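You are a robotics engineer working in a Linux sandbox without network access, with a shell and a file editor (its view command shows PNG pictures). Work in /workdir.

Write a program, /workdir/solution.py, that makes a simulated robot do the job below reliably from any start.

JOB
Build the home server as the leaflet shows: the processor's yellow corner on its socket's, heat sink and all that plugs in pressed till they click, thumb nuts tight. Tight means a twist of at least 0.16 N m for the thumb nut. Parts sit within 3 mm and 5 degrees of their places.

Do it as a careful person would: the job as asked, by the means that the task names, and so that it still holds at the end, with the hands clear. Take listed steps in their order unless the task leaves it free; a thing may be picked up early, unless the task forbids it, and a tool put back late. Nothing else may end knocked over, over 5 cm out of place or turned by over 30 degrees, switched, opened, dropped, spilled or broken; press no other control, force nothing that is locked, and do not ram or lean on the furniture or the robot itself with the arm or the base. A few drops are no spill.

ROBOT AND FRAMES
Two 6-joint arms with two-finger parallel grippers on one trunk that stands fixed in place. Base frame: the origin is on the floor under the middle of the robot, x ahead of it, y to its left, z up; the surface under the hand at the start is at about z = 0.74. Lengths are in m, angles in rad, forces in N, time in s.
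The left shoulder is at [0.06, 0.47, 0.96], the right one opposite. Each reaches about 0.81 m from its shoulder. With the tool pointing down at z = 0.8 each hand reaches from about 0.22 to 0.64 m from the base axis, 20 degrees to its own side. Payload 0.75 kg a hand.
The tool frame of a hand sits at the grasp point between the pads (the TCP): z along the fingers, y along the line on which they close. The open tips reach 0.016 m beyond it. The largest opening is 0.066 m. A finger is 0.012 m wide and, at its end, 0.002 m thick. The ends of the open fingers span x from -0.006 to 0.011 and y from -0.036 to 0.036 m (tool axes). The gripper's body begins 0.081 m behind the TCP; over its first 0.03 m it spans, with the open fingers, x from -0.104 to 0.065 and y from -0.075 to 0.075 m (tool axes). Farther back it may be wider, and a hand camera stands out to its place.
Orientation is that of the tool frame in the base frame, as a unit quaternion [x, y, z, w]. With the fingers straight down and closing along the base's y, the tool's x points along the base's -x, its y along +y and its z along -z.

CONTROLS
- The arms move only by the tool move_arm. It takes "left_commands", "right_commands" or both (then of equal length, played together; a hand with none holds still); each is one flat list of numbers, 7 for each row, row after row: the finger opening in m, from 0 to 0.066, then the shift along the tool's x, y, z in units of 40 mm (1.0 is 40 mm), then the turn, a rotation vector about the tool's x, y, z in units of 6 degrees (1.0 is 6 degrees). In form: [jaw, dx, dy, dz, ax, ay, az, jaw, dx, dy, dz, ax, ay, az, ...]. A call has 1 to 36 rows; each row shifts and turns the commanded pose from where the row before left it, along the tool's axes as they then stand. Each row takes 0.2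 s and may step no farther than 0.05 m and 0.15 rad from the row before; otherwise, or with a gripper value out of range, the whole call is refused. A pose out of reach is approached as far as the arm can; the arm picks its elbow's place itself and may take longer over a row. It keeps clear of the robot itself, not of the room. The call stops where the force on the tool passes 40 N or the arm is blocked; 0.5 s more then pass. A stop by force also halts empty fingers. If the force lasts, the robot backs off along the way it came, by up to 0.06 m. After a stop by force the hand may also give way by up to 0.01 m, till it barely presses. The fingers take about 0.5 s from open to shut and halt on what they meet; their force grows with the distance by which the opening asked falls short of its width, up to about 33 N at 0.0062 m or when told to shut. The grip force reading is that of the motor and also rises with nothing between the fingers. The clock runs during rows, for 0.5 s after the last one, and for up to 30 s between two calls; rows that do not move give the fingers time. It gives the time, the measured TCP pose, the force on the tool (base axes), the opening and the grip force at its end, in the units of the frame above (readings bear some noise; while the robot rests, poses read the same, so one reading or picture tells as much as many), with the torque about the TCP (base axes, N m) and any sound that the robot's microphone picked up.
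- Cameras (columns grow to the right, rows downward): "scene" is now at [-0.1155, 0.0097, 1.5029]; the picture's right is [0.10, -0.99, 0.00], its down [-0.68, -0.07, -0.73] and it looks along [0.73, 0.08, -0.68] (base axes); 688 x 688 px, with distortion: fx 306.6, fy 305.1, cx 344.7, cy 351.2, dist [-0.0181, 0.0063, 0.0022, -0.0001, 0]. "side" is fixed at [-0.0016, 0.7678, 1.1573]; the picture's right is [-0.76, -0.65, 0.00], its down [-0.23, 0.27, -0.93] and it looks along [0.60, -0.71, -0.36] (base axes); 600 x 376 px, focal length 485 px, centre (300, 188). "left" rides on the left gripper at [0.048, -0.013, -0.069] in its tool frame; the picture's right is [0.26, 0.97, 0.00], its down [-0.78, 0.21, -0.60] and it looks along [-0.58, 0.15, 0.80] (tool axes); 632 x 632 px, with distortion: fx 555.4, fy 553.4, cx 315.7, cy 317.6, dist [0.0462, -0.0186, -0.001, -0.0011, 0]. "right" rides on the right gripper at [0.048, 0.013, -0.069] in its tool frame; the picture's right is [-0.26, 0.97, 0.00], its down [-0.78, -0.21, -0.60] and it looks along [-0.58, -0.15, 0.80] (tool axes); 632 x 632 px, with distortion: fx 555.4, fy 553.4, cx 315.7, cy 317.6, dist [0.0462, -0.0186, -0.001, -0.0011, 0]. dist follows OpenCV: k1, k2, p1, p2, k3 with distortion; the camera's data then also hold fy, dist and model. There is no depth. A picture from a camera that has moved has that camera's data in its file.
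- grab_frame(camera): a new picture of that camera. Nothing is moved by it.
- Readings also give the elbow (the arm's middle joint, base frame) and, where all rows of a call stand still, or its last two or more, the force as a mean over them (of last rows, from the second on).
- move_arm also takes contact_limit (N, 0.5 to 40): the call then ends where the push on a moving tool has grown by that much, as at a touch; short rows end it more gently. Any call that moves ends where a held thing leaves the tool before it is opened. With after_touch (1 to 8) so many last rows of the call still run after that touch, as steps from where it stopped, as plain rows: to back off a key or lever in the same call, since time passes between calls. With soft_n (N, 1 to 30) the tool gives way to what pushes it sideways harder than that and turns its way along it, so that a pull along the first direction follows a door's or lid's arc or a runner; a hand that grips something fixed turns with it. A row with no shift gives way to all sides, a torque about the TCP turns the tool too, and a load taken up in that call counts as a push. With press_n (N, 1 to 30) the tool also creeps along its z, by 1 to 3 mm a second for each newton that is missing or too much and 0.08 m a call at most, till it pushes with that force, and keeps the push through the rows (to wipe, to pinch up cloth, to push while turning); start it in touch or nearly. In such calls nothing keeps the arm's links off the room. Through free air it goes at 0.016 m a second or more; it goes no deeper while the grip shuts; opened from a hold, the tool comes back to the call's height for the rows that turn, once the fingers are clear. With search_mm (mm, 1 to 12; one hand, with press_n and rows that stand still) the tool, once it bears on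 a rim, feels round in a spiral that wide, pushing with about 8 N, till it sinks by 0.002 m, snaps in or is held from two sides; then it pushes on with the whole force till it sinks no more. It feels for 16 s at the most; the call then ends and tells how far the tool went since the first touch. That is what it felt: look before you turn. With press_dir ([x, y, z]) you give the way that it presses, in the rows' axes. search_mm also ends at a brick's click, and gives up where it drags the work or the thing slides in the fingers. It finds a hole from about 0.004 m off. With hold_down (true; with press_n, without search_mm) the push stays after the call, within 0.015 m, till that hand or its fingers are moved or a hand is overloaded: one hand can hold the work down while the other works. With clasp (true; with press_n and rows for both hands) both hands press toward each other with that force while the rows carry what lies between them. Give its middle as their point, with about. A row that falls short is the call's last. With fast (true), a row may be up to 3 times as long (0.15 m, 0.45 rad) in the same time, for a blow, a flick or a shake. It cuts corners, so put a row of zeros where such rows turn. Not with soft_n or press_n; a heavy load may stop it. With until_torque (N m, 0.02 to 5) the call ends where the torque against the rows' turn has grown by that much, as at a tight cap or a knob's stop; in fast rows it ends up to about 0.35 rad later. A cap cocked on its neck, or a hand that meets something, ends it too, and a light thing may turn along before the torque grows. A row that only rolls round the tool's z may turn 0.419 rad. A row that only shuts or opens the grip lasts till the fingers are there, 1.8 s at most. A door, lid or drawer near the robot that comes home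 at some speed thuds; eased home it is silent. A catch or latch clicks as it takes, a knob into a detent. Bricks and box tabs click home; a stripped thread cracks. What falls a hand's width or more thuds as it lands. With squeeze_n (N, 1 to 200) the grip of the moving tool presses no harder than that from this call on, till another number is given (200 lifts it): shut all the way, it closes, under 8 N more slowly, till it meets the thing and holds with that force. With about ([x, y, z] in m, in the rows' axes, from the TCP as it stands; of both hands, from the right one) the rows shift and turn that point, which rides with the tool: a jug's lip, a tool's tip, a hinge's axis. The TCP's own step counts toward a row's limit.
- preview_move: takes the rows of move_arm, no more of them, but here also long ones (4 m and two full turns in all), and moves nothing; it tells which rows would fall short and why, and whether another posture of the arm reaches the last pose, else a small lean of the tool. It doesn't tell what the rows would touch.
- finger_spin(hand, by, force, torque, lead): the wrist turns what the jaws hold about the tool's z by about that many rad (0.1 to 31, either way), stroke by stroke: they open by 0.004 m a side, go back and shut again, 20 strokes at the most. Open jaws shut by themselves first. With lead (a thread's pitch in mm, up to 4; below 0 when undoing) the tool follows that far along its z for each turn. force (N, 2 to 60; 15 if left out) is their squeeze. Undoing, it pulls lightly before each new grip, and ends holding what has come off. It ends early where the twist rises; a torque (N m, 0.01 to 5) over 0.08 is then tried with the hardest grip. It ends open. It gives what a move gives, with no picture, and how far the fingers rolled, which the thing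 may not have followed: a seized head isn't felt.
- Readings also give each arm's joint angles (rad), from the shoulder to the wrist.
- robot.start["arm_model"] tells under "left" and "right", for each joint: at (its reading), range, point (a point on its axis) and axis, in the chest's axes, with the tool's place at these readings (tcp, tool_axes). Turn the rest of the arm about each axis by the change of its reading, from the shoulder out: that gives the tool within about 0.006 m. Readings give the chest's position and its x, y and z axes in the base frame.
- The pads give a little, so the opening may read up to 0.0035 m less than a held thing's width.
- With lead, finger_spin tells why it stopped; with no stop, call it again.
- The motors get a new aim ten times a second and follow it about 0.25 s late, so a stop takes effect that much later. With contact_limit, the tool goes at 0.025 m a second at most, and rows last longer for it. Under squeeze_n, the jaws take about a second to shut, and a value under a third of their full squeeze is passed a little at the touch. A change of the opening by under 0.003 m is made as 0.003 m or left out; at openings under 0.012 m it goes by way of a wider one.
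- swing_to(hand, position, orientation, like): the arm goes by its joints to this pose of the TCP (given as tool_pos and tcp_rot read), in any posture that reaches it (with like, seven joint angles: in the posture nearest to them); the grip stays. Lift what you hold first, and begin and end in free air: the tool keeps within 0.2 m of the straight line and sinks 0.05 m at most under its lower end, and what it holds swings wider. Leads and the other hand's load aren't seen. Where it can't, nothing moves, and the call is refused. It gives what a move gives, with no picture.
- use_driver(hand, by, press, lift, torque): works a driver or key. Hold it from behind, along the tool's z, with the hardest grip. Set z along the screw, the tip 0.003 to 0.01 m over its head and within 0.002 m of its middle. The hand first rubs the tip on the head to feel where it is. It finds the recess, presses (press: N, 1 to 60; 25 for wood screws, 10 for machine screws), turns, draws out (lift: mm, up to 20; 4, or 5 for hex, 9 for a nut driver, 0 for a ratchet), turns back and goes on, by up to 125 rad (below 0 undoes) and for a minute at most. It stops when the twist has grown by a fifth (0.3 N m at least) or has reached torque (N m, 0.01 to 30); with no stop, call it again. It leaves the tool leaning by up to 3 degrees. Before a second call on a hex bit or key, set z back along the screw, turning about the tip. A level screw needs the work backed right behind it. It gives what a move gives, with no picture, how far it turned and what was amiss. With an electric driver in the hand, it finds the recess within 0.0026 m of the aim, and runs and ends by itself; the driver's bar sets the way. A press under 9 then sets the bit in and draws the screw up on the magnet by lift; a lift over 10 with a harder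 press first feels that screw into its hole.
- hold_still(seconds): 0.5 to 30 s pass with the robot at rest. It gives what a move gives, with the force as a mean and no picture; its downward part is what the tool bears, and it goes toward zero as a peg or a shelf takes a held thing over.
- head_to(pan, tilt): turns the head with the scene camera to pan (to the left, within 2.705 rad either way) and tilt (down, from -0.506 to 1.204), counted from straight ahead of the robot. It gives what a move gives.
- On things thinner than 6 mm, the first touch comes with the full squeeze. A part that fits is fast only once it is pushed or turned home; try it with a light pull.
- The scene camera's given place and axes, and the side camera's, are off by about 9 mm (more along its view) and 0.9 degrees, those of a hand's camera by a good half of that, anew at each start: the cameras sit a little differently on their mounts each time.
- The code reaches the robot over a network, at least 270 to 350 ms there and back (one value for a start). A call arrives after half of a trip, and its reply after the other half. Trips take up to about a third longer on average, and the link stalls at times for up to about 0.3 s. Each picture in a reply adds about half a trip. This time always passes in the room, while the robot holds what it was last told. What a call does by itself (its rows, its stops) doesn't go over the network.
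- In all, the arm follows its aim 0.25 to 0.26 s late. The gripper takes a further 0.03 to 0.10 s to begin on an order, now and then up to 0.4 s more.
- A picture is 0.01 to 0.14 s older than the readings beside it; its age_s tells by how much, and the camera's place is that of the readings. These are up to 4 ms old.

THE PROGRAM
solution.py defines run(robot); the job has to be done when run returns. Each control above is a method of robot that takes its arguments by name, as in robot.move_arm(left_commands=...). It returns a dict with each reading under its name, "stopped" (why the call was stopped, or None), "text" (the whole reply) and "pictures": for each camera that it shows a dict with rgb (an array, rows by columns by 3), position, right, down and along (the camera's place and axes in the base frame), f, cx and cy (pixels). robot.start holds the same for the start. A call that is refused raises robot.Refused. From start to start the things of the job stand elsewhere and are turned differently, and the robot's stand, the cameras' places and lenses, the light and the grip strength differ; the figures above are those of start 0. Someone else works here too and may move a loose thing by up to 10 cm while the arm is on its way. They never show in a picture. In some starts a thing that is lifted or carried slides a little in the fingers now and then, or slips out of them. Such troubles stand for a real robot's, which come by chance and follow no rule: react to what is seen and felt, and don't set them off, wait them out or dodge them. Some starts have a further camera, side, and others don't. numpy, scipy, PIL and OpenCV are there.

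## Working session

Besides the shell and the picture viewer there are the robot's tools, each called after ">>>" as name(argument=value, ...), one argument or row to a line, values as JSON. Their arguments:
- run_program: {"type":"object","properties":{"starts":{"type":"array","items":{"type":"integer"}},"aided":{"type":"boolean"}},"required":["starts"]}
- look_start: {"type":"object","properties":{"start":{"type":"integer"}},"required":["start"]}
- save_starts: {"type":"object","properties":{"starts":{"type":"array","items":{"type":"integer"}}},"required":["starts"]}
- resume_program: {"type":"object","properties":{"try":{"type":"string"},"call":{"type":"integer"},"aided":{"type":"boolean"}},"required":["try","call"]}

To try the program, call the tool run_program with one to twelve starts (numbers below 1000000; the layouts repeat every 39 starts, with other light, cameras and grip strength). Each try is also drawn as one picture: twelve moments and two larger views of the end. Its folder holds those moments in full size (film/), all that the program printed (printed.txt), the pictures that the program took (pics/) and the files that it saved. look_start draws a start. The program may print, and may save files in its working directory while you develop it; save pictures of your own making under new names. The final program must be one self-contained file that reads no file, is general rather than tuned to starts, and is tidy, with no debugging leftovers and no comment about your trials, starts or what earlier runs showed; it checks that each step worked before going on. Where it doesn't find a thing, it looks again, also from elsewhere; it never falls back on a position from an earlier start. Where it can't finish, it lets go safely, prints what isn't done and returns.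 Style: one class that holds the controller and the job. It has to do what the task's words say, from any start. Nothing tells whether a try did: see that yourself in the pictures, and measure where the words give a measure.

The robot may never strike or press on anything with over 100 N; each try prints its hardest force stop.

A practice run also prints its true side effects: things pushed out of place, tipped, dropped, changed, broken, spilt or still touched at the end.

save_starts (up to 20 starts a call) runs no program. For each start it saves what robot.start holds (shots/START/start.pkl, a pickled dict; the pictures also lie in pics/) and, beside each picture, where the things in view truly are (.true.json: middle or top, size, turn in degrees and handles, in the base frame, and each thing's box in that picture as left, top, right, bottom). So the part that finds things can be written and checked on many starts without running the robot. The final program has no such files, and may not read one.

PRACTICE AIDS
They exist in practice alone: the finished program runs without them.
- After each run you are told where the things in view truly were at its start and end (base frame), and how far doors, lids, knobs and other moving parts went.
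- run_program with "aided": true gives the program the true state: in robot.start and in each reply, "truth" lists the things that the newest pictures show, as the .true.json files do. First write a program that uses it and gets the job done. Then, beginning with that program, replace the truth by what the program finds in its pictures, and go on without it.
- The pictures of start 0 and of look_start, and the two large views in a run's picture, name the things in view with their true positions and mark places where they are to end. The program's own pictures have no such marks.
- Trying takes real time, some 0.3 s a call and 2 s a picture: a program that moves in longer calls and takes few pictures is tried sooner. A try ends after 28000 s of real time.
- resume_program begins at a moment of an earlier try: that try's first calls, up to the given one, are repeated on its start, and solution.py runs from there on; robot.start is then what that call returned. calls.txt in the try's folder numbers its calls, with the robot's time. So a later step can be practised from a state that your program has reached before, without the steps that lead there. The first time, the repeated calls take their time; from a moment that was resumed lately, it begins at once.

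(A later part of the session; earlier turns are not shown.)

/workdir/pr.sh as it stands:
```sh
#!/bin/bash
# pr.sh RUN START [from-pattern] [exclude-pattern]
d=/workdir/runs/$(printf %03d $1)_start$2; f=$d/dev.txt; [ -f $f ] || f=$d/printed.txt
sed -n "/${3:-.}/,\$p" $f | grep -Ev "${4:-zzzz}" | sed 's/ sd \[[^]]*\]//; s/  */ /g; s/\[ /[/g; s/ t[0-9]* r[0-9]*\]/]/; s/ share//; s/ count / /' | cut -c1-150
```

```bash
cd /workdir && ./pr.sh 39 153 "MARK install boot" "haul|chassis" | cut -c1-130 | head -75
```

```text
[344] MARK install boot stick
[344] GRIP left boot stick merit 1.26 [0.0 3.0 40.0] tilt 0
[346] pic 72 left parts tray 0.45 35 move [0.1 -0.5 -0.3 -0.1 -0.0 -0.0]
[346] pic 72 left boot stick 0.46 32 move [-0.1 -0.1 0.0 -0.1 0.0 -0.1]
[346] pic 72 left boot stick 0.46 32 move [-0.3 -0.2 -0.3 -0.4 0.2 -1.7]
[347] settle 1 [-1.8 -4.9 -30.3 -0.3 0.4 -0.7] -> [0.3 0.9 -0.9 0.9 -0.4 -0.2]
[351] settle 3 [3.1 1.2 1.3 0.1 -0.3 0.4] -> [0.6 0.9 -0.1 -0.5 0.6 -0.1]
[357] pic 74 left boot stick 0.69 9 move [0.1 1.0 -0.5 -0.6 0.7 -0.0]
[357] pic 74 left boot stick 0.82 12 move [-0.5 2.2 -4.7 -1.6 -0.0 -0.7]
[361] settle 4 [-2.8 -1.1 -5.4 0.0 -1.9 0.4] -> [-0.4 0.6 -0.4 -0.1 0.2 0.3]
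[362] pic 75 left boot stick 0.96 14 move [-0.2 0.6 -1.0 1.4 0.1 0.0]
[362] pic 75 left boot stick 0.96 14 move [-0.4 1.1 -2.3 1.1 0.1 0.1]
[367] settle 5 [0.2 0.6 -2.7 -0.2 1.6 0.3] -> [0.8 -0.7 1.4 0.4 0.3 -0.1]
[368] bear [0. 0. 0.] F [10.8 -10.1 -4. ] [2.9 2.8 6.3 1.4 -1.4 0.0] gap 6.6
[369] bear [-0. -0. -4.] F [-10.4 8.8 1.6] [-0.9 -1.3 2.3 -0.4 0.3 0.1] gap 6.6
[370] bear [-0. -0. -10.] F [-7.9 6.2 11.1] [0.1 -0.1 1.2 -0.3 0.2 0.1] gap 6.6
[371] bear [-0. -0. -18.] F [-7.4 6.1 17.7] [0.1 -0.1 1.1 -0.7 0.3 0.1] gap 6.6
[372] bear [-0. -0. -25.] F [-2.4 1.7 24.6] [0.1 0.0 1.1 -0.6 0.3 0.1] gap 6.6
[373] bear [3. 0. -25.] F [4.1 -3.7 24.9] [0.5 0.6 1.0 -0.7 0.2 0.0] gap 6.6
[374] bear [-0. -0. -31.] F [-4. 2.9 28.2] [0.4 0.6 1.0 -0.8 0.1 0.1] gap 6.6
[378] pic 76 right boot stick 0.07 5 move [-0.3 -0.3 1.1 0.1 -0.0 -0.0]
[378] pic 76 right boot stick 0.26 15 move [0.8 0.1 -13.5 -1.7 9.6 2.8]
[378] SITS boot stick False [-0.0 0.0 2.2 0.0 0.0 0.0]
Trouble: the boot stick has not clicked
[378] REGROUP boot stick
[378] MARK regroup
[388] pic 79 left boot stick 0.27 19 move [1.6 1.0 -1.0 -0.4 -0.6 -1.7]
[388] pic 79 left boot stick 0.40 23 move [3.4 15.5 -0.9 -0.5 -1.2 -8.0]
[388] pic 79 left boot stick 0.01 0 move [-2.8 -2.8 -4.0 -1.3 -1.0 -1.9]
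[388] pic 79 left boot stick 0.35 9 move [1.1 0.9 -7.8 -0.6 1.8 -5.2]
[388] pic 79 left boot stick 0.00 0 move [-1.4 2.0 -1.5 -0.3 1.0 0.1]
[388] pic 79 left boot stick 0.00 0 move [1.0 -0.3 2.1 -0.2 -0.2 -0.3]
[388] HUNT 79 boot stick False 
[388] MARK install boot stick
[389] GRIP left boot stick merit 1.20 [-0.0 -3.8 41.5] tilt 24
[391] pic 80 left boot stick 0.08 5 move [0.1 -1.1 1.5 -0.6 -0.2 -0.3]
[391] pic 80 left boot stick 0.36 20 move [8.2 -4.4 -1.0 -0.3 0.7 -1.7]
[392] settle 1 [10.4 -0.2 -27.7 0.1 -0.0 0.2] -> [0.5 -0.8 0.5 0.5 0.4 0.1]
[394] settle 1 [3.3 -2.4 3.2 -0.2 -0.3 -0.1] -> [-1.1 -0.7 -0.1 -0.2 0.3 -0.1]
Trouble: the fingers missed the boot stick
[396] REGROUP boot stick
[396] MARK regroup
[406] pic 83 left boot stick 0.39 22 move [0.3 0.7 -0.2 -0.6 -0.0 -0.4]
[406] pic 83 left boot stick 0.36 21 move [0.8 2.1 -1.4 0.2 -0.7 -0.9]
[406] pic 83 left boot stick 0.52 10 move [1.3 -2.1 1.8 -1.7 -0.7 -6.2]
[406] pic 83 left boot stick 0.05 0 move [-0.3 -0.2 -4.9 -1.5 0.2 -5.6]
[406] pic 83 left boot stick 0.70 19 move [-2.2 2.3 -0.7 0.2 1.2 5.8]
[406] pic 83 left boot stick 0.67 19 move [2.4 -2.9 -2.7 -1.0 -0.6 5.5]
[406] HUNT 83 boot stick True [-87.3 -41.7 1.2 -2.3 -5.8 -174.1]
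[406] MARK install boot stick
[407] GRIP left boot stick merit -2.18 [0.0 3.0 40.0] tilt 0
[409] pic 84 left boot stick 0.63 21 move [-2.0 0.3 -3.7 0.9 1.0 1.9]
[413] settle 4 [0.2 -2.1 -31.0 -0.8 1.1 1.8] -> [0.1 -1.0 1.4 -0.1 -0.3 0.1]
 !call 415 move_arm stopped in row 4 (left hand): the force on the tool passed its limit at 40 N (the readings are from after the 
 !call 417 move_arm stopped in row 4 (left hand): the force on the tool passed its limit at 43 N (the readings are from after the 
 !call 419 move_arm stopped in row 3 (left hand): the force on the tool passed its limit at 40 N (the readings are from after the 
[419] settle 5 [-2.8 -0.7 -17.5 0.3 0.1 0.1] -> [-3.2 -0.2 -17.5 0.5 0.8 0.2]
Trouble: the fingers do not get round the boot stick
[419] REGROUP boot stick
[419] MARK regroup
[429] pic 87 left boot stick 0.74 28 move [-0.0 0.0 0.1 0.0 0.1 -0.1]
[429] MARK install boot stick
[430] GRIP left boot stick merit -2.10 [0.0 3.0 40.0] tilt 0
[432] pic 88 left boot stick 0.68 21 move [-0.1 -0.5 -0.6 0.1 0.0 0.0]
[433] settle 1 [1.7 -4.2 -29.3 0.2 0.1 -0.0] -> [-0.6 -1.7 -0.5 0.1 -0.3 -0.3]
 !call 435 move_arm stopped in row 3 (left hand): the force on the tool passed its limit at 42 N (the readings are from after the 
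 !call 437 move_arm stopped in row 3 (left hand): the force on the tool passed its limit at 44 N (the readings are from after the 
 !call 439 move_arm stopped in row 4 (left hand): the force on the tool passed its limit at 45 N (the readings are from after the 
[439] settle 5 [0.7 0.1 -17.9 0.2 0.4 0.0] -> [-0.5 1.2 -18.0 0.9 0.4 -0.1]
Trouble: the fingers do not get round the boot stick
[439] REGROUP boot stick
[439] MARK regroup
[449] pic 91 left boot stick 0.77 28 move [-0.1 -0.1 0.1 0.0 0.1 -0.0]
[449] MARK install boot stick
[450] GRIP left boot stick merit -2.21 [0.0 1.3 40.6] tilt 6
```

```bash
cd /workdir && wc -l src/*.py && cat src/10_geom.py src/20_arm.py src/30_models.py
```

```text
   108 src/10_geom.py
    73 src/20_arm.py
   248 src/30_models.py
   305 src/40_vision.py
   491 src/50_class.py
   244 src/55_stage.py
   253 src/60_parts.py
   208 src/70_job.py
  1930 total
"""Builds the home server: finds the parts by matching edge models to the pictures, and fits them one by one."""
import itertools

import cv2
import numpy as np
from scipy.spatial.transform import Rotation

MM = 0.001
DEG = np.pi / 180
UNITS = np.array([MM] * 3 + [DEG] * 3)
UP = np.array([0.0, 0.0, 1.0])
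DOWN = np.diag([-1.0, 1.0, -1.0])
TABLE_Z = 0.74
SIDES = ("left", "right")


# ---------------------------------------------------------------- poses

def spin(vector):
    return cv2.Rodrigues(np.asarray(vector, float))[0]


def rot(axis, angle):
    return spin(np.eye(3)["xyz".index(axis)] * angle)


def rotvec(matrix):
    return Rotation.from_matrix(matrix).as_rotvec()


def frame(place=(0, 0, 0), axes=None):
    pose = np.eye(4)
    pose[:3, 3] = place
    if axes is not None:
        pose[:3, :3] = axes
    return pose


def twist(six):
    return frame(six[:3], spin(six[3:]))


def untwist(pose):
    return np.r_[pose[:3, 3], rotvec(pose[:3, :3])]


def inv(pose):
    return frame(-pose[:3, :3].T @ pose[:3, 3], pose[:3, :3].T)


def adjoint(pose):
    """Takes a small twist from the frame that pose describes to the frame that pose is given in."""
    axes = pose[:3, :3]
    return np.block([[axes, np.cross(pose[:3, 3], axes.T).T], [np.zeros((3, 3)), axes]])


def carry(pose, points):
    return np.asarray(points, float) @ pose[:3, :3].T + pose[:3, 3]


def shifted(pose, by):
    return frame(pose[:3, 3] + by, pose[:3, :3])


def raised(pose, by):
    return shifted(pose, UP * by)


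def apart(goal, pose):
    """The shift and turn (base axes) that lead from pose to goal."""
    return np.r_[goal[:3, 3] - pose[:3, 3], rotvec(goal[:3, :3] @ pose[:3, :3].T)]


def between(start, end, share):
    step = apart(end, start) * share
    return frame(start[:3, 3] + step[:3], spin(step[3:]) @ start[:3, :3])


def yaw_of(pose):
    return np.arctan2(pose[1, 0], pose[0, 0])


def lying(x, y, yaw, z=TABLE_Z):
    return frame((x, y, z), rot("z", yaw))


def spot(place):
    """An unturned pose from a place in mm."""
    return frame(np.array(place) * MM)


def wrap(angle, period=2 * np.pi):
    return (angle + period / 2) % period - period / 2


def norm(vector):
    return float(np.linalg.norm(vector))


def other(side):
    return SIDES[1 - SIDES.index(side)]


def spread_of(sigmas):
    """The covariance of a twist from its six standard errors in mm and degrees."""
    return np.diag((np.array(sigmas, float) * UNITS) ** 2)


# ---------------------------------------------------------------- the arms' geometry

JOINTS = [0, 1, 3, 4, 5, 6]
STRAIGHTEST_ELBOW = 0.48
FLATTEST_WRIST = 0.3


def links_of(chain, angles):
    """The pose of the link after each joint, counted from where it is at the angles "at"."""
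    link, links = np.eye(4), []
    for point, axis, angle in zip(chain["point"], chain["axis"], angles - chain["at"]):
        turn = spin(axis * angle)
        link = link @ frame(point - turn @ point, turn)
        links.append(link)
    return links


def chain_of(model, chest):
    """An arm's six axes and its tool in the base frame, with the wrist's three joints at zero."""
    axes = np.array(model["axis"])[JOINTS]
    chain = {"at": np.array(model["at"])[JOINTS], "point": np.array(model["point"])[JOINTS] + chest,
             "axis": axes / np.linalg.norm(axes, axis=1)[:, None]}
    tool = frame(np.array(model["tcp"]) + chest, Rotation.from_matrix(np.array(model["tool_axes"]).T).as_matrix())
    at = np.r_[chain["at"][:3], 0, 0, 0]
    links = links_of(chain, at)
    limits = np.array(model["range"])[JOINTS] + [0.07, -0.07]
    limits[2, 0], limits[3], limits[4, 0] = STRAIGHTEST_ELBOW, (-2.0, 2.0), FLATTEST_WRIST
    return {"at": at, "limits": limits, "tool": links[-1] @ tool,
            "point": np.array([carry(link, point) for link, point in zip(links, chain["point"])]),
            "axis": np.array([link[:3, :3] @ axis for link, axis in zip(links, chain["axis"])])}


def forward(chain, angles):
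    return links_of(chain, angles)[-1] @ chain["tool"]


def jacobian(chain, angles):
    """The tool's shift and turn (base axes) with each joint."""
    links = np.array(links_of(chain, angles))
    axes = np.einsum("jab,jb->ja", links[:, :3, :3], chain["axis"])
    points = np.einsum("jab,jb->ja", links[:, :3, :3], chain["point"]) + links[:, :3, 3]
    return np.r_[np.cross(axes, (links[-1] @ chain["tool"])[:3, 3] - points).T, axes.T]


def inverse(chain, goal):
    """The joint angles (elbow up, wrist bent down) that put the tool at goal, or None if it is out of reach."""
    shoulder, elbow, wrist = chain["point"][[1, 2, 4]]
    ahead = np.cross(chain["axis"][1], UP)
    upper, lower = (complex(link @ ahead, link[2]) for link in (elbow - shoulder, wrist - elbow))
    aim = carry(goal @ inv(chain["tool"]), wrist) - shoulder
    span = complex(np.hypot(aim[0], aim[1]), aim[2])
    bend = (abs(upper) ** 2 + abs(span) ** 2 - abs(lower) ** 2) / (2 * abs(upper) * abs(span))
    if abs(bend) >= 1:
        return None
    new_upper = span / abs(span) * abs(upper) * np.exp(1j * np.arccos(bend))
    swing = wrap(np.arctan2(aim[1], aim[0]) - np.arctan2(ahead[1], ahead[0]))
    lean, dip = np.angle(upper / new_upper), np.angle(lower / (span - new_upper))
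    roll, pitch = chain["axis"][3], chain["axis"][4]
    basis = np.c_[roll, pitch, np.cross(roll, pitch)]
    forearm = rot("z", swing) @ spin(chain["axis"][1] * dip)
    rest = basis.T @ forearm.T @ goal[:3, :3] @ chain["tool"][:3, :3].T @ basis
    angles = chain["at"] + [swing * chain["axis"][0, 2], lean, dip - lean, np.arctan2(rest[1, 0], -rest[2, 0]),
                            np.arccos(np.clip(rest[0, 0], -1, 1)), np.arctan2(rest[0, 1], rest[0, 2])]
    inside = (angles > chain["limits"][:, 0]).all() and (angles < chain["limits"][:, 1]).all()
    return angles if inside else None


def ease_of(chain, angles):
    """From 0 for a posture at a joint's limit to 1 for one that is well inside them all."""
    room = np.minimum(angles - chain["limits"][:, 0], chain["limits"][:, 1] - angles)
    return float(np.clip(room / [0.2, 0.2, 0.45, 0.8, 0.35, 0.2], 0, 1).min())


# ---------------------------------------------------------------- the things' shapes (mm; X right, Y away, Z up)

TABLE, WOOD, HOLDER = (135, 150, 155), (190, 165, 115), (170, 145, 100)
BLACK, GREY, GOLD, COPPER = (42, 44, 46), (75, 75, 80), (190, 150, 50), (195, 120, 60)
SHINY = (np.nan,) * 3  # may show in any colour
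GLASS = (0.7, 0.76, 0.82)  # lets this share of the colour behind it through
SIGNS = (-1, 1)
POSTS = {"far left": (-102, 82), "near left": (-102, -82), "far right": (102, 82), "near right": (102, -82)}
SOCKET = (-52, -40)
YELLOW_CORNER = np.array([-14, -14, 4]) * MM


def block(x, y, z, colour, trust=1.0, is_round=False):
    return {"low": np.array([min(x), min(y), min(z)], float), "high": np.array([max(x), max(y), max(z)], float),
            "colour": colour, "trust": trust, "round": is_round, "shade": 0.62}


def slab(x, y, half_x, half_y, z, colour, trust=1.0):
    return block((x - half_x, x + half_x), (y - half_y, y + half_y), z, colour, trust)


def rod(x, y, radius, z, colour, trust=1.0):
    return block((x - radius, x + radius), (y - radius, y + radius), z, colour, trust, True)


def moved(blocks, by):
    return [{**b, "low": b["low"] + by, "high": b["high"] + by} for b in blocks]


def guides(x, y, half_x, half_y, depth, wall, z, colour, trust=1.0):
    """The two U-shaped guides that take a card's ends."""
    blocks = []
    for end in SIGNS:
        outer = y + end * half_y
        blocks.append(block((x - half_x, x + half_x), (outer, outer - end * wall), z, colour, trust))
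        blocks += [block((x + s * half_x, x + s * (half_x - wall)), (outer, outer - end * depth), z, colour, trust)
                   for s in SIGNS]
    return blocks


def card(thick, long, tall, tongue, colour, tray, slot, mouth):
    half = long / 2
    blocks = [slab(0, 0, thick / 2, half, (5.8, tall), colour), block((-0.9, 0.9), tongue, (0, 5.8), GOLD, 0.4),
              block((-thick / 2 - 0.1, thick / 2 + 0.1), (-half - 0.1, 8.5 - half), (tall - 8.5, tall + 0.1), GREY)]
    return {"kind": "card", "blocks": blocks, "size": (thick, long, tall), "on": "parts tray",
            "home": (*tray, 5), "seat": (*slot, 16.5), "mouth": mouth, "entry": mouth - 21.5}


def tube(post, across):
    return {"kind": "tube", "size": (14, 14, 118), "on": "cover tray", "home": (across, 108, 4),
            "blocks": [rod(0, 0, 7.1, (0, 118), (60, 60, 62)), rod(0, 0, 3.4, (117, 118.05), (10, 10, 10))],
            "seat": (*POSTS[post], 8), "entry": 132}


def nut(post, tray):
    return {"kind": "nut", "size": (24, 24, 14), "on": "parts tray", "home": (*tray, 4),
            "blocks": [{**rod(0, 0, 12.25, (4.2, 14), (205, 160, 35)), "shade": np.nan},
                       rod(0, 0, 8, (0, 4.2), GOLD, 0), rod(0, 0, 3.3, (13, 14.05), (60, 38, 10))],
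            "seat": (*POSTS[post], 130), "entry": 10}


PARTS = {
    "processor": {
        "kind": "processor", "size": (36, 36, 4), "on": "parts tray", "home": (85, 5, 16), "seat": (*SOCKET, 21),
        "entry": 3, "blocks": [slab(0, 0, 18, 18, (0, 4), (182, 187, 192))]},
    "heat sink": {
        "kind": "heat sink", "size": (50, 50, 30), "on": "parts tray", "home": (-70, -95, 4), "seat": (*SOCKET, 26),
        "entry": 11,
        "blocks": [slab(0, 0, 25, 25, (0, 5), (60, 36, 18)), slab(0, 0, 38, 7, (0, 4), COPPER, 2),
                   *(rod(s * 32, 0, 2.8, (3, 4.05), (70, 70, 45), 2) for s in SIGNS),
                   *({**slab(3.5 * k, 0, 0.5, 25, (5, 30), COPPER, 1 if abs(k) == 7 else 0.15), "shade": 0.3}
                     for k in range(-7, 8))]},
    "first memory module": card(5, 68, 35, (-29, 29), (110, 70, 150), (-95, 5), (8, -40), 32),
    "second memory module": card(5, 68, 35, (-29, 29), (110, 70, 150), (-55, 5), (35, -40), 32),
    "controller card": card(5, 62, 65, (-26, -4), (205, 208, 200), (25, 5), (72, 41), 36),
    "network card": card(5, 62, 60, (-26, -4), (55, 140, 140), (-15, 5), (64, -40), 36),
    "boot stick": {
        "kind": "stick", "size": (8, 18, 41), "on": "parts tray", "home": (85, 100, 4.5), "seat": (-76, 41, 16.5),
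        "entry": 7.5,
        "blocks": [slab(0, 0, 3.9, 8.9, (8, 41), (215, 120, 55)), slab(0, 0, 1.5, 4.3, (0, 8), SHINY, 0.4)]},
    "grey drive": card(7, 70, 105, (-29, 4), (165, 168, 172), (-55, 100), (39, 41), 52),
    "blue drive": card(7, 70, 105, (-29, 4), (70, 100, 185), (25, 100), (11, 41), 52),
    "yellow drive": card(7, 70, 105, (-29, 4), (215, 185, 55), (-95, 100), (-17, 41), 52),
    "red drive": card(7, 70, 105, (-29, 4), (190, 70, 70), (-15, 100), (-45, 41), 52),
    **{f"{post} spacer tube": tube(post, across) for post, across in zip(POSTS, (-90, 30, -30, 90))},
    "clear cover": {
        "kind": "cover", "size": (230, 190, 26), "on": "cover tray", "home": (0, -40, 18), "seat": (0, 0, 126),
        "entry": 14,
        "blocks": [slab(0, 0, 115, 95, (3.7, 4), GLASS), slab(0, 0, 34, 6.4, (4, 26), SHINY, 2),
                   *(rod(x, y, 3.9, (3, 4.05), SHINY) for x, y in POSTS.values())]},
    **{f"{post} thumb nut": nut(post, tray) for post, tray in (("far right", (85, -115)), ("near right", (85, -60)),
                                                               ("near left", (25, -115)), ("far left", (25, -60)))},
}
TRAYS = ("parts tray", "cover tray")
CARDS = [part for part in PARTS.values() if part["kind"] == "card"]


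def chassis_blocks():
    x, y = SOCKET
    blocks = [slab(0, 0, 115, 95, (0, 8), GREY), slab(0, 0, 93, 83, (14, 16.1), (60, 135, 90)),
              slab(x, y, 21.5, 21.5, (16, 21), GREY), slab(-76, 41, 4.6, 7.6, (16, 24.2), SHINY, 0.5)]
    blocks += [rod(*post, 2.9, (8, 140), SHINY, 0.6) for post in POSTS.values()]
    blocks += [rod(x + s * 32, y, 2, (16, 37), SHINY, 0.5) for s in SIGNS]
    for s, t in itertools.product(SIGNS, SIGNS):
        blocks += [block((x + s * 21.5, x + s * a), (y + t * 21.5, y + t * b), (21, 24), GREY)
                   for a, b in ((19.4, 11), (11, 19.4))]
    for part in CARDS:
        (thick, long, _), (x, y, _) = part["size"], part["seat"]
        blocks += guides(x, y, thick / 2 + 3.3, long / 2 + 3.35, 7, 2, (16, part["mouth"]), BLACK)
        blocks.append(slab(x, y, thick / 2 + 0.3, long / 2 + 1, (16, 22), BLACK))
    return blocks


def tray_blocks():
    return [slab(0, 0, 128, 148, (0, 4), WOOD, 0),
            *(slab(s * 128.25, 0, 1.75, 144, (0, 12), WOOD, 0.5) for s in SIGNS),
            *(slab(0, s * 148.25, 124, 1.75, (0, 12), WOOD, 0.5) for s in SIGNS)]


def holder_blocks():
    blocks = [slab(85, 5, 14, 14, (4, 16), HOLDER, 0.2), slab(85, 100, 7, 11, (4, 12), HOLDER, 0.2)]
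    for part in CARDS:
        (thick, long, _), (x, y, _) = part["size"], part["home"]
        blocks += guides(x, y, thick / 2 + 5, long / 2 + 5, 10, 4.6, (4, 23.7), HOLDER, 0.5)
    return blocks


SHAPES = {"chassis": chassis_blocks(), "parts tray": tray_blocks() + holder_blocks(),
          "cover tray": tray_blocks() + [slab(0, -40 + s * 50, 100, 5, (4, 18), WOOD, 0.3) for s in SIGNS],
          **{name: part["blocks"] for name, part in PARTS.items()}}

STAND = [block((100, 190), (-400, 400), (780, 835), GREY)]

# A finger's sections, from the tip back: z, x from, x to, and how far its two faces lie outside the opening.
FINGER = np.array([(16, -0.2, 7.8, 0, 1.8), (-36, -26, 18.5, 4, 24), (-42, -28, 24, 4.5, 25),
                   (-47, -29, 27, 5, 25), (-52, -29, 28, 5.5, 25), (-57, -25, 24, 6, 25)])


def hand_blocks(side, gap):
    """The gripper, its two cameras and the wrist in the tool's frame, with the fingers gap (m) apart."""
    blocks = [block((-29, 23), (-75, 75), (-75, -96), GREY, 0), block((-35, 33), (-75, 75), (-96, -101), GREY, 0),
              slab(44, -16 if side == "left" else 16, 23, 17, (-70, -95), GREY, 0),
              block((-108, -30), (-22, 22), (-96, -136), GREY, 0), slab(-3, 0, 33, 30, (-101, -230), GREY, 0)]
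    for front, back in itertools.pairwise((16, 11, 5, -3, -12, -24, -40, -75)):
        low, high, _, thick = (np.interp(-max(back, -52), -FINGER[:, 0], column) for column in FINGER[:, 1:].T)
        blocks += [block((low, high), (s * gap / MM / 2, s * (gap / MM / 2 + thick)), (front, back), GREY, 0)
                   for s in SIGNS]
    return blocks


def bounds(blocks):
    return np.array([b["low"] for b in blocks]) * MM, np.array([b["high"] for b in blocks]) * MM


def skin(blocks, spacing=6.0):
    """Points on the blocks' sides and tops."""
    points = []
    for b in blocks:
        counts = np.maximum(np.ceil((b["high"] - b["low"]) / spacing).astype(int), 1) + 1
        share = np.stack(np.meshgrid(*(np.linspace(0, 1, n) for n in counts)), -1).reshape(-1, 3)
        share = share[(share[:, :2] % 1 == 0).any(1) | (share[:, 2] == 1)]
        if b["round"]:
            away = share[:, :2] - 0.5
            share[:, :2] = 0.5 + away * np.minimum(1, 0.5 / np.maximum(np.linalg.norm(away, axis=1), 1e-6))[:, None]
        points.append(b["low"] + share * (b["high"] - b["low"]))
    points = np.concatenate(points)
    return points[np.unique(np.round(points / 2), axis=0, return_index=True)[1]] * MM


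def room_around(boxes, pose, points, far=0.03):
    """How far (up to far) the points are from the boxes and the boxes' corners from the table; negative inside."""
    low, high = boxes
    lowest = pose[2, 3] + np.minimum(low * pose[2, :3], high * pose[2, :3]).sum(1).min()
    near = carry(inv(pose), points[points[:, 2] > lowest - far]).astype(np.float32)
    near = near[((near > low.min(0) - far) & (near < high.max(0) + far)).all(1)][:, None]
    if not len(near):
        return min(far, lowest - TABLE_Z)
    outside = np.maximum(low.astype(np.float32) - near, near - high.astype(np.float32))
    distance = np.sqrt((np.maximum(outside, 0) ** 2).sum(2)) + np.minimum(outside.max(2), 0)
    return min(far, lowest - TABLE_Z, float(distance.min()))


def grip_at(point, heading, tilt):
    """The tool's pose with the middle of its tips' ends at point (mm), leaning by tilt towards heading (degrees)."""
    axes = rot("z", heading * DEG) @ rot("y", -tilt * DEG) @ DOWN
    return frame((np.array(point, float) - axes @ (3, 0, 16)) * MM, axes)


def grips_of(name, at_home):
    """The ways to hold a part: the tool's pose in its frame, the width between the pads, and a cost.

    At home the processor lies on a pedestal, which lets the fingertips reach past its underside."""
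    kind, (across, long, tall) = PARTS[name]["kind"], PARTS[name]["size"]
    grips = []
    if kind == "card":
        depth = 17 if tall < 40 else 22
        for heading, tilt, along in itertools.product((90, -90), range(0, 41, 8), (-12, -6, 0, 6, 12)):
            ahead = along + np.sign(heading) * depth / 2 * np.tan(tilt * DEG)
            grips.append((grip_at((0, ahead, tall - depth), heading, tilt), across, tilt / 60 + abs(along) / 50))
    elif kind == "tube":
        grips = [(grip_at((13 * np.sin(tilt * DEG), 0, tall - 26 + tilt / 8), 0, tilt), across, tilt / 120)
                 for tilt in range(0, 61, 6)]
    elif kind == "cover":
        grips = [(grip_at((8 * np.tan(tilt * DEG), 0, 8), 0, tilt), 12.8, tilt / 60) for tilt in range(0, 37, 6)]
    elif kind == "nut":
        grips = [(frame((0, 0, 0.019), DOWN), across, 0)]
    else:
        low = {"processor": 0.5 - 3.5 * at_home, "heat sink": 12, "stick": 24}[kind]
        for heading, tilt in itertools.product((0, 90, 180, 270), range(0, 25, 6)):
            width = across if heading % 180 else long
            grips.append((grip_at((0, 0, low + 4 * np.sin(tilt * DEG)), heading, tilt), width, tilt / 60))
    return [(pose, width * MM, cost) for pose, width, cost in grips]


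def handles_of(name):
    """The ways to hold the chassis by a post, or a tray by its outer rim, so as to slide it; each with a cost."""
    if name != "chassis":
        across = 128.25 * (-1 if name == "parts tray" else 1)
        return [(grip_at((across, along, 6 + 4 * np.sin(tilt * DEG)), heading, tilt), abs(along - 10) / 70 + tilt / 90)
                for along, heading, tilt in itertools.product(range(-80, 101, 10), (90, -90), (0, 15, 30))]
    grips = []
    for (x, y), heading, tilt in itertools.product(POSTS.values(), range(0, 360, 20), (0, 25, 40, 55)):
        ahead = rot("z", heading * DEG)[:, 0] * (9 * np.sin(tilt * DEG) + 2 * (tilt > 0))
        grips.append((grip_at(ahead + (x, y, 58 - tilt / 4), heading, tilt), abs(tilt - 25) / 100))
    return grips


def inner_rim(tray, sign):
    """How far (y) a tray reaches towards the middle from the left (sign 1) or the right (sign -1)."""
    return sign * (sign * carry(tray, [(s * 0.13, t * 0.15, 0) for s in SIGNS for t in SIGNS])[:, 1]).min()


def kind_of(name):
    return PARTS[name]["kind"] if name in PARTS else name


def hand_for(name):
    """The hand that fits a part: the one beside its tray or, for a nut, beside its post."""
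    on_right = PARTS[name]["seat"][0] > 0 if kind_of(name) == "nut" else PARTS[name]["on"] == "cover tray"
    return SIDES[on_right]


def turns_of(name):
    """The turns about its upright axis that leave a part the same."""
    count = {"tube": 24, "nut": 12, "cover": 2}.get(kind_of(name), 1)
    return [frame(axes=rot("z", 2 * np.pi * k / count)) for k in range(count)]
```

```bash
cd /workdir && cat src/40_vision.py
```

```text
# ---------------------------------------------------------------- seeing

def camera_pose(pic):
    u, _, vt = np.linalg.svd(np.c_[pic["right"], pic["down"], pic["along"]])
    return frame(pic["position"], u @ vt)


def pixels(pic, points):
    """Where points, given in the camera's frame, show in its picture."""
    depth = np.maximum(points[..., 2], 1e-3)
    x, y = np.clip(points[..., 0] / depth, -2, 2), np.clip(points[..., 1] / depth, -2, 2)
    k1, k2, p1, p2, k3 = pic.get("dist", np.zeros(5))
    r2 = np.minimum(x * x + y * y, 2.5)
    gain = 1 + r2 * (k1 + r2 * (k2 + r2 * k3))
    u = x * gain + 2 * p1 * x * y + p2 * (r2 + 2 * x * x)
    v = y * gain + p1 * (r2 + 2 * y * y) + 2 * p2 * x * y
    return np.stack([pic["f"] * u + pic["cx"], pic.get("fy", pic["f"]) * v + pic["cy"]], -1)


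def sight_lines(pic, uv):
    lens = np.array([[pic["f"], 0, pic["cx"]], [0, pic.get("fy", pic["f"]), pic["cy"]], [0, 0, 1]])
    flat = cv2.undistortPoints(np.asarray(uv, float).reshape(-1, 1, 2), lens,
                               np.asarray(pic.get("dist", np.zeros(5)), float)).reshape(-1, 2)
    return np.c_[flat, np.ones(len(flat))]


def finger_mask(pic, eye, gap):
    """Is 1 where the fingers show in a hand's picture; eye is the camera's pose in the tool's frame."""
    mask = np.zeros(pic["rgb"].shape[:2], np.uint8)
    for sign, sections in itertools.product(SIGNS, (FINGER[:2], FINGER[1:])):
        corners = [(x, sign * (gap / MM / 2 + t), z) for z, *sizes in sections for x in sizes[:2] for t in sizes[2:]]
        corners = carry(inv(eye), np.array(corners) * MM)
        share = np.linspace(0, 1, 9)[:, None, None, None]
        points = (corners[:, None] * share + corners * (1 - share)).reshape(-1, 3)
        points = points[points[:, 2] > 0.003]
        cv2.fillConvexPoly(mask, cv2.convexHull(pixels(pic, points).astype(np.int32)), 1)
    return mask


def solid(blocks, spacing=2.5):
    """A rigid model of boxes and upright rods, with points along the edges that are to be matched."""
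    low, high = bounds(blocks)
    model = {"low": low, "high": high, "round": np.array([b["round"] for b in blocks]),
             "colour": np.array([b["colour"] for b in blocks], float),
             "trust": np.array([b["trust"] for b in blocks], float), "shade": np.array([b["shade"] for b in blocks]),
             "spacing": spacing}
    size = (model["high"] - model["low"]) / MM
    which, share, along = [], [], []
    for k in np.flatnonzero(model["trust"] > 0):
        if model["round"][k]:
            count = max(10, int(np.pi * size[k, 0] / spacing))
            a = np.arange(count) * 2 * np.pi / count
            for level in (0, 1):
                which.append(np.full(count, k))
                share.append(np.c_[0.5 + 0.5 * np.cos(a), 0.5 + 0.5 * np.sin(a), np.full(count, level)])
                along.append(np.c_[-np.sin(a), np.cos(a), np.zeros(count)])
            continue
        for axis in range(3):
            count = int(size[k, axis] / spacing / (1 + size[k, axis] / 150) + 0.4)
            for corner in ((0, 0), (0, 1), (1, 0), (1, 1)) if count else ():
                row = np.insert(np.tile(np.array(corner, float), (count, 1)), axis,
                                (np.arange(count) + 0.5) / count, 1)
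                which.append(np.full(count, k))
                share.append(row)
                along.append(np.tile(np.eye(3)[axis], (count, 1)))
    model["edges"] = [np.concatenate(part) for part in (which, share, along)] if which else None
    return model


def trace(scene, lines):
    """Depth and colour of what the sight lines meet first; scene lists (model, its pose in the camera)."""
    depth = np.full(len(lines), np.inf)
    colour = np.tile(np.array(TABLE, float), (len(lines), 1))
    for model, pose in scene:
        eye = inv(pose)[:3, 3].astype(np.float32)
        way = (lines @ pose[:3, :3]).astype(np.float32)
        way[np.abs(way) < 1e-7] = 1e-7
        ends = (np.stack([model["low"].min(0), model["high"].max(0)])[:, None] - eye) / way
        some = np.flatnonzero(ends.min(0).max(1) < ends.max(0).min(1))
        if not len(some):
            continue
        way = way[some]
        low, high = (model["low"] - eye).astype(np.float32), (model["high"] - eye).astype(np.float32)
        enter, leave = [], []
        for axis in range(3):
            a, b = low[:, axis] / way[:, axis, None], high[:, axis] / way[:, axis, None]
            enter.append(np.minimum(a, b))
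            leave.append(np.maximum(a, b))
        side_in, side_out = np.maximum(enter[0], enter[1]), np.minimum(leave[0], leave[1])
        rods = model["round"]
        if rods.any():
            middle, radius = (low[rods, :2] + high[rods, :2]) / 2, (high[rods, 0] - low[rods, 0]) / 2
            square = (way[:, :2] ** 2).sum(1)[:, None]
            miss = way[:, :1] * middle[:, 1] - way[:, 1:2] * middle[:, 0]
            room = radius ** 2 * square - miss ** 2
            half, nearest = np.sqrt(np.maximum(room, 0)) / square, way[:, :2] @ middle.T / square
            side_in[:, rods], side_out[:, rods] = np.where(room > 0, nearest - half, np.inf), nearest + half
        first = np.maximum(side_in, enter[2])
        first[(first >= np.minimum(side_out, leave[2])) | (first < 0.005)] = np.inf
        k = first.argmin(1)
        rows = np.arange(len(k))
        front = first[rows, k] < depth[some]
        from_above = (enter[2][rows, k] >= side_in[rows, k]) & (way[:, 2] < 0)
        depth[some[front]] = first[rows, k][front]
        paint = model["colour"][k] * np.where(from_above, 1.0, model["shade"][k])[:, None]
        colour[some[front]] = np.where(paint < 1, paint * colour[some], paint)[front]
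    return depth, colour


def outline(pic, model, pose, others=(), most=900):
    """The model's edge points that should show, each with its normal and the colour step across it."""
    which, share, along = model["edges"]
    eye = inv(pose)[:3, 3]
    for k in np.flatnonzero(model["round"] & (model["trust"] > 0)):
        size = model["high"][k] - model["low"][k]
        count = int(size[2] / MM / model["spacing"] / 1.5)
        away = eye[:2] - (model["low"][k, :2] + size[:2] / 2)
        if count and norm(away) > size[0]:
            for side in (-1, 1):
                a = np.arctan2(away[1], away[0]) + side * np.arccos(size[0] / 2 / norm(away))
                rim = np.tile([0.5 + 0.5 * np.cos(a), 0.5 + 0.5 * np.sin(a)], (count, 1))
                which = np.r_[which, np.full(count, k)]
                share = np.r_[share, np.c_[rim, (np.arange(count) + 0.5) / count]]
                along = np.r_[along, np.tile([0.0, 0.0, 1.0], (count, 1))]
    points = model["low"][which] + share * (model["high"] - model["low"])[which]
    seen = carry(pose, points)
    uv = pixels(pic, seen)
    height, width = pic["rgb"].shape[:2]
    keep = (seen[:, 2] > 0.02) & (uv > 4).all(1) & (uv[:, 0] < width - 5) & (uv[:, 1] < height - 5)
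    if "hidden" in pic:
        at = np.clip(uv.astype(int), 0, [width - 1, height - 1])
        keep &= pic["hidden"][at[:, 1], at[:, 0]] == 0
    keep = np.flatnonzero(keep)
    if len(keep) > 3 * most:
        keep = keep[np.random.default_rng(0).permutation(len(keep))[:3 * most]]
    which, share, points, seen, uv = which[keep], share[keep], points[keep], seen[keep], uv[keep]
    step = pixels(pic, seen + 1e-4 * along[keep] @ pose[:3, :3].T) - uv
    normal = np.c_[step[:, 1], -step[:, 0]] / np.maximum(np.linalg.norm(step, axis=1), 1e-9)[:, None]
    line, aside = seen / seen[:, 2:], np.c_[normal / pic["f"], np.zeros(len(uv))]
    scene = [*others, (model, pose)]
    depth, colour = trace(scene, np.r_[line - 1.3 * aside, line + 1.3 * aside])
    depth, colour = depth.reshape(2, -1), colour.reshape(2, -1, 3)
    gap = (depth - seen[:, 2]) / seen[:, 2]
    change = colour[1] - colour[0]
    shiny = np.isnan(change[:, 0])
    strength = np.where(shiny, 60, np.linalg.norm(np.nan_to_num(change), axis=1))
    free = trace(scene, line)[0] > seen[:, 2] * 0.994
    good = np.flatnonzero(free & (gap.min(0) > -0.03) & (np.abs(gap).min(0) < 0.05) & (strength > 15))
    weight = model["trust"][which] * np.minimum(strength / 60, 1) * np.where(share[:, 2] == 1, 1, 0.5)
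    return {"points": points[good], "normal": normal[good], "uv": uv[good], "shiny": shiny[good],
            "change": np.nan_to_num(change[good]) / strength[good, None], "weight": weight[good],
            "line": 27 * which[good] + ((share[good] > 0.01).astype(int) + (share[good] > 0.99)) @ [9, 3, 1]}


def smooth(pic, blur):
    """The picture, blurred and brought to a common brightness."""
    key = ("smooth", blur)
    if key not in pic:
        image = cv2.GaussianBlur(pic["rgb"].astype(np.float32), (0, 0), blur)
        pic[key] = image * (170 / max(float(np.percentile(image[::8, ::8], 92)), 40))
    return pic[key]


def edge_response(steps, edges):
    """How well colour steps (edges by places by 3) agree with those that the model expects."""
    size = np.linalg.norm(steps, axis=-1)
    agree = (steps * edges["change"][:, None]).sum(-1)
    agree = agree - 0.4 * np.sqrt(np.maximum(size ** 2 - agree ** 2, 0))
    return np.maximum(np.where(edges["shiny"][:, None], 0.8 * size, agree), 0)


def candidates(pic, edges, reach, blur):
    """Offsets along each normal at which the picture has a fitting edge, and their worth (0 to 1)."""
    ticks = np.arange(-reach - 2, reach + 3, dtype=np.float32)
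    at = (edges["uv"][:, None] + ticks[None, :, None] * edges["normal"][:, None]).astype(np.float32)
    tangent = (edges["normal"][:, None, ::-1] * [1, -1]).astype(np.float32)
    image = smooth(pic, blur)
    values = sum(cv2.remap(image, at + k * tangent, None, cv2.INTER_LINEAR, borderMode=cv2.BORDER_REPLICATE)
                 for k in (-1.5, 0, 1.5)) / 3
    response = edge_response((values[:, 2:] - values[:, :-2]) / 2, edges)
    before, here, after = response[:, :-2], response[:, 1:-1], response[:, 2:]
    peak = (here > before) & (here >= after)
    offset = ticks[2:-2] + np.where(peak, (after - before) / np.maximum(4 * here - 2 * before - 2 * after, 1e-6), 0)
    return offset, peak * here ** 2 / (here ** 2 + (4.0 / max(blur, 1)) ** 2)


def pixel_rates(pic, pose, edges):
    """How far each edge point moves along its normal for a small twist of the model in its own frame."""
    seen = carry(pose, edges["points"])
    n = edges["normal"] * pic["f"] / seen[:, 2:]
    push = np.c_[n, -(n * seen[:, :2]).sum(1) / seen[:, 2]] @ pose[:3, :3]
    return np.c_[push, np.cross(edges["points"], push)]


def fit(pic, model, pose, doubt, others=(), reaches=(8, 4, 2)):
    """Draws a model onto the picture's edges from a guess whose errors have the covariance doubt.

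    The points of one edge share that edge's error, so a long edge counts little more than a short one.
    Gives the pose in the camera, the information that the picture holds on it, and the share of edges found."""
    guess, belief = pose, np.linalg.inv(doubt)
    found = {"pose": pose, "info": np.zeros((6, 6)), "share": 0.0, "count": 0}
    for reach in reaches:
        edges = outline(pic, model, pose, others)
        if len(edges["uv"]) < 8:
            return found
        offset, worth = candidates(pic, edges, reach + 1, 0.8 if reach < 6 else 1.3)
        rates = pixel_rates(pic, pose, edges)
        drift, move = untwist(inv(guess) @ pose), np.zeros(6)
        shared = 0.25 ** 2 + (0.15 * MM * pic["f"] / carry(pose, edges["points"])[:, 2]) ** 2
        for spread in np.geomspace(max(reach / 2, 0.7), max(reach / 6, 0.6), 6):
            near = worth * np.exp(-0.5 * ((offset - (rates @ move)[:, None]) / spread) ** 2)
            total = near.sum(1)
            aim = (near * offset).sum(1) / np.maximum(total, 1e-9)
            weight = edges["weight"] * total / (total + 0.25) / (1.5 * spread) ** 2
            weight /= 1 + shared * np.bincount(edges["line"], weight)[edges["line"]]
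            info = rates.T @ (weight[:, None] * rates)
            move = np.linalg.solve(info + belief, rates.T @ (weight * aim) - belief @ drift)
        pose = pose @ twist(move)
        hit = (worth * (np.abs(offset - (rates @ move)[:, None]) < 1.2)).max(1)
        found = {"pose": pose, "info": info, "count": float(hit @ edges["weight"]), "edges": edges, "hit": hit,
                 "share": float(hit @ edges["weight"] / edges["weight"].sum())}
    return found


def gradients(pic, blur):
    key = ("gradients", blur)
    if key not in pic:
        image = smooth(pic, blur)
        pic[key] = np.stack([cv2.Sobel(image, -1, *order, ksize=3) / 8 for order in ((1, 0), (0, 1))], 2)
    return pic[key]


def sample(edges, count):
    few = np.random.default_rng(1).permutation(len(edges["uv"]))[:count]
    return {key: value[few] for key, value in edges.items()}


def agreement(pic, edges, uv, blur):
    """The share of edges found with the edge points put at uv (edges by guesses by 2), for each guess."""
    height, width = pic["rgb"].shape[:2]
    at = np.clip(np.rint(uv).astype(np.int32), 0, [width - 1, height - 1])
    both = gradients(pic, blur)[at[..., 1], at[..., 0]]
    normal = edges["normal"].astype(np.float32)[:, None, :, None]
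    across = both[:, :, 0] * normal[:, :, 0] + both[:, :, 1] * normal[:, :, 1]
    lengthwise = both[:, :, 0] * normal[:, :, 1] - both[:, :, 1] * normal[:, :, 0]
    response = np.maximum(edge_response(across, edges) - 0.7 * np.linalg.norm(lengthwise, axis=-1), 0)
    return edges["weight"] @ (response / (response + 8.0 / blur)) / edges["weight"].sum()


def seek(pic, model, pose, doubt, others=(), tries=2500, keep=3):
    """Like fit, for a guess that may be many pixels off: tries poses drawn from the doubt and fits the best."""
    edges = outline(pic, model, pose, others)
    if len(edges["uv"]) < 8:
        return fit(pic, model, pose, doubt, others)
    random, edges = np.random.default_rng(1), sample(edges, 140)
    root = np.linalg.cholesky(doubt)
    base = pixels(pic, carry(pose, edges["points"]))
    rates = np.stack([pixels(pic, carry(pose @ twist(0.05 * column), edges["points"])) - base
                      for column in root.T], 1) / 0.05
    spread = np.sqrt((rates ** 2).sum(1).mean())
    if spread < 2.5:
        return fit(pic, model, pose, doubt, others)
    draws, shrink = random.standard_normal((tries, 6)) * 1.15, 1.0
    draws[0] = 0
    for blur in [b for b in (6.0, 3.5) if b < spread / 2.5] + [2.0]:
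        score = agreement(pic, edges, base[:, None] + np.einsum("gk,ekc->egc", draws, rates), blur)
        best = draws[np.argsort(0.002 * (draws ** 2).sum(1) - score)[:25]]
        shrink = min(shrink * 0.6, 1.5 * blur / spread)
        draws = np.repeat(best, tries // 50, 0) + shrink * random.standard_normal((25 * (tries // 50), 6))
        draws[:25] = best
    starts = []
    for draw in best:
        if len(starts) < keep and all(np.abs(np.einsum("k,ekc->ec", draw - s, rates)).mean() > 2.5 for s in starts):
            starts.append(draw)
    fits = [fit(pic, model, pose @ twist(root @ draw), doubt, others, (8, 3)) for draw in starts]
    winner = max(fits, key=lambda found: found["share"])
    return fit(pic, model, winner["pose"], doubt, others, (3, 2))


def scan(pic, model, camera, around, radius, swing, keep=4):
    """The likeliest poses of a thing that stands within radius of the pose around, turned by up to swing."""
    size = norm(model["high"].max(0)[:2] - model["low"].min(0)[:2]) / 2
    scale = pic["f"] / norm(carry(camera, around[:3, 3]))
    blur = round(max(size * scale / 20, radius * scale / 40, 2.5), 1)
    step = 1.4 * blur / scale
    poses = [around @ frame(axes=rot("z", yaw))
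             for yaw in np.linspace(-swing, swing, 2 * int(swing * size / step / 1.3 + 1) + 1)]
    for level, count, most in ((1, int(radius / step), 8 * keep), (2, 3, keep)):
        shifts = np.array([(x, y, 0) for x, y in itertools.product(range(-count, count + 1), repeat=2)
                           if np.hypot(x, y) <= count]) @ around[:3, :3].T * step / level
        options = []
        for pose in poses:
            edges = sample(outline(pic, model, camera @ pose, most=150 * level), 130 * level)
            if len(edges["uv"]) >= 8:
                seen = carry(camera @ pose, edges["points"])[:, None] + shifts @ camera[:3, :3].T
                score = agreement(pic, edges, pixels(pic, seen.astype(np.float32)), blur / level)
                options += [(score[k], shifted(pose, shifts[k])) for k in np.argsort(-score)[:5]]
        best = []
        for _, pose in sorted(options, key=lambda option: -option[0]):
            if len(best) < most and all(norm(apart(pose, rival) * [1, 1, 1, 0, 0, size]) > 2 * step for rival in best):
                best.append(pose)
        poses = [pose @ frame(axes=rot("z", k * 0.6 * step / size)) for pose in best for k in (-1, 0, 1)]
    return best, step
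```

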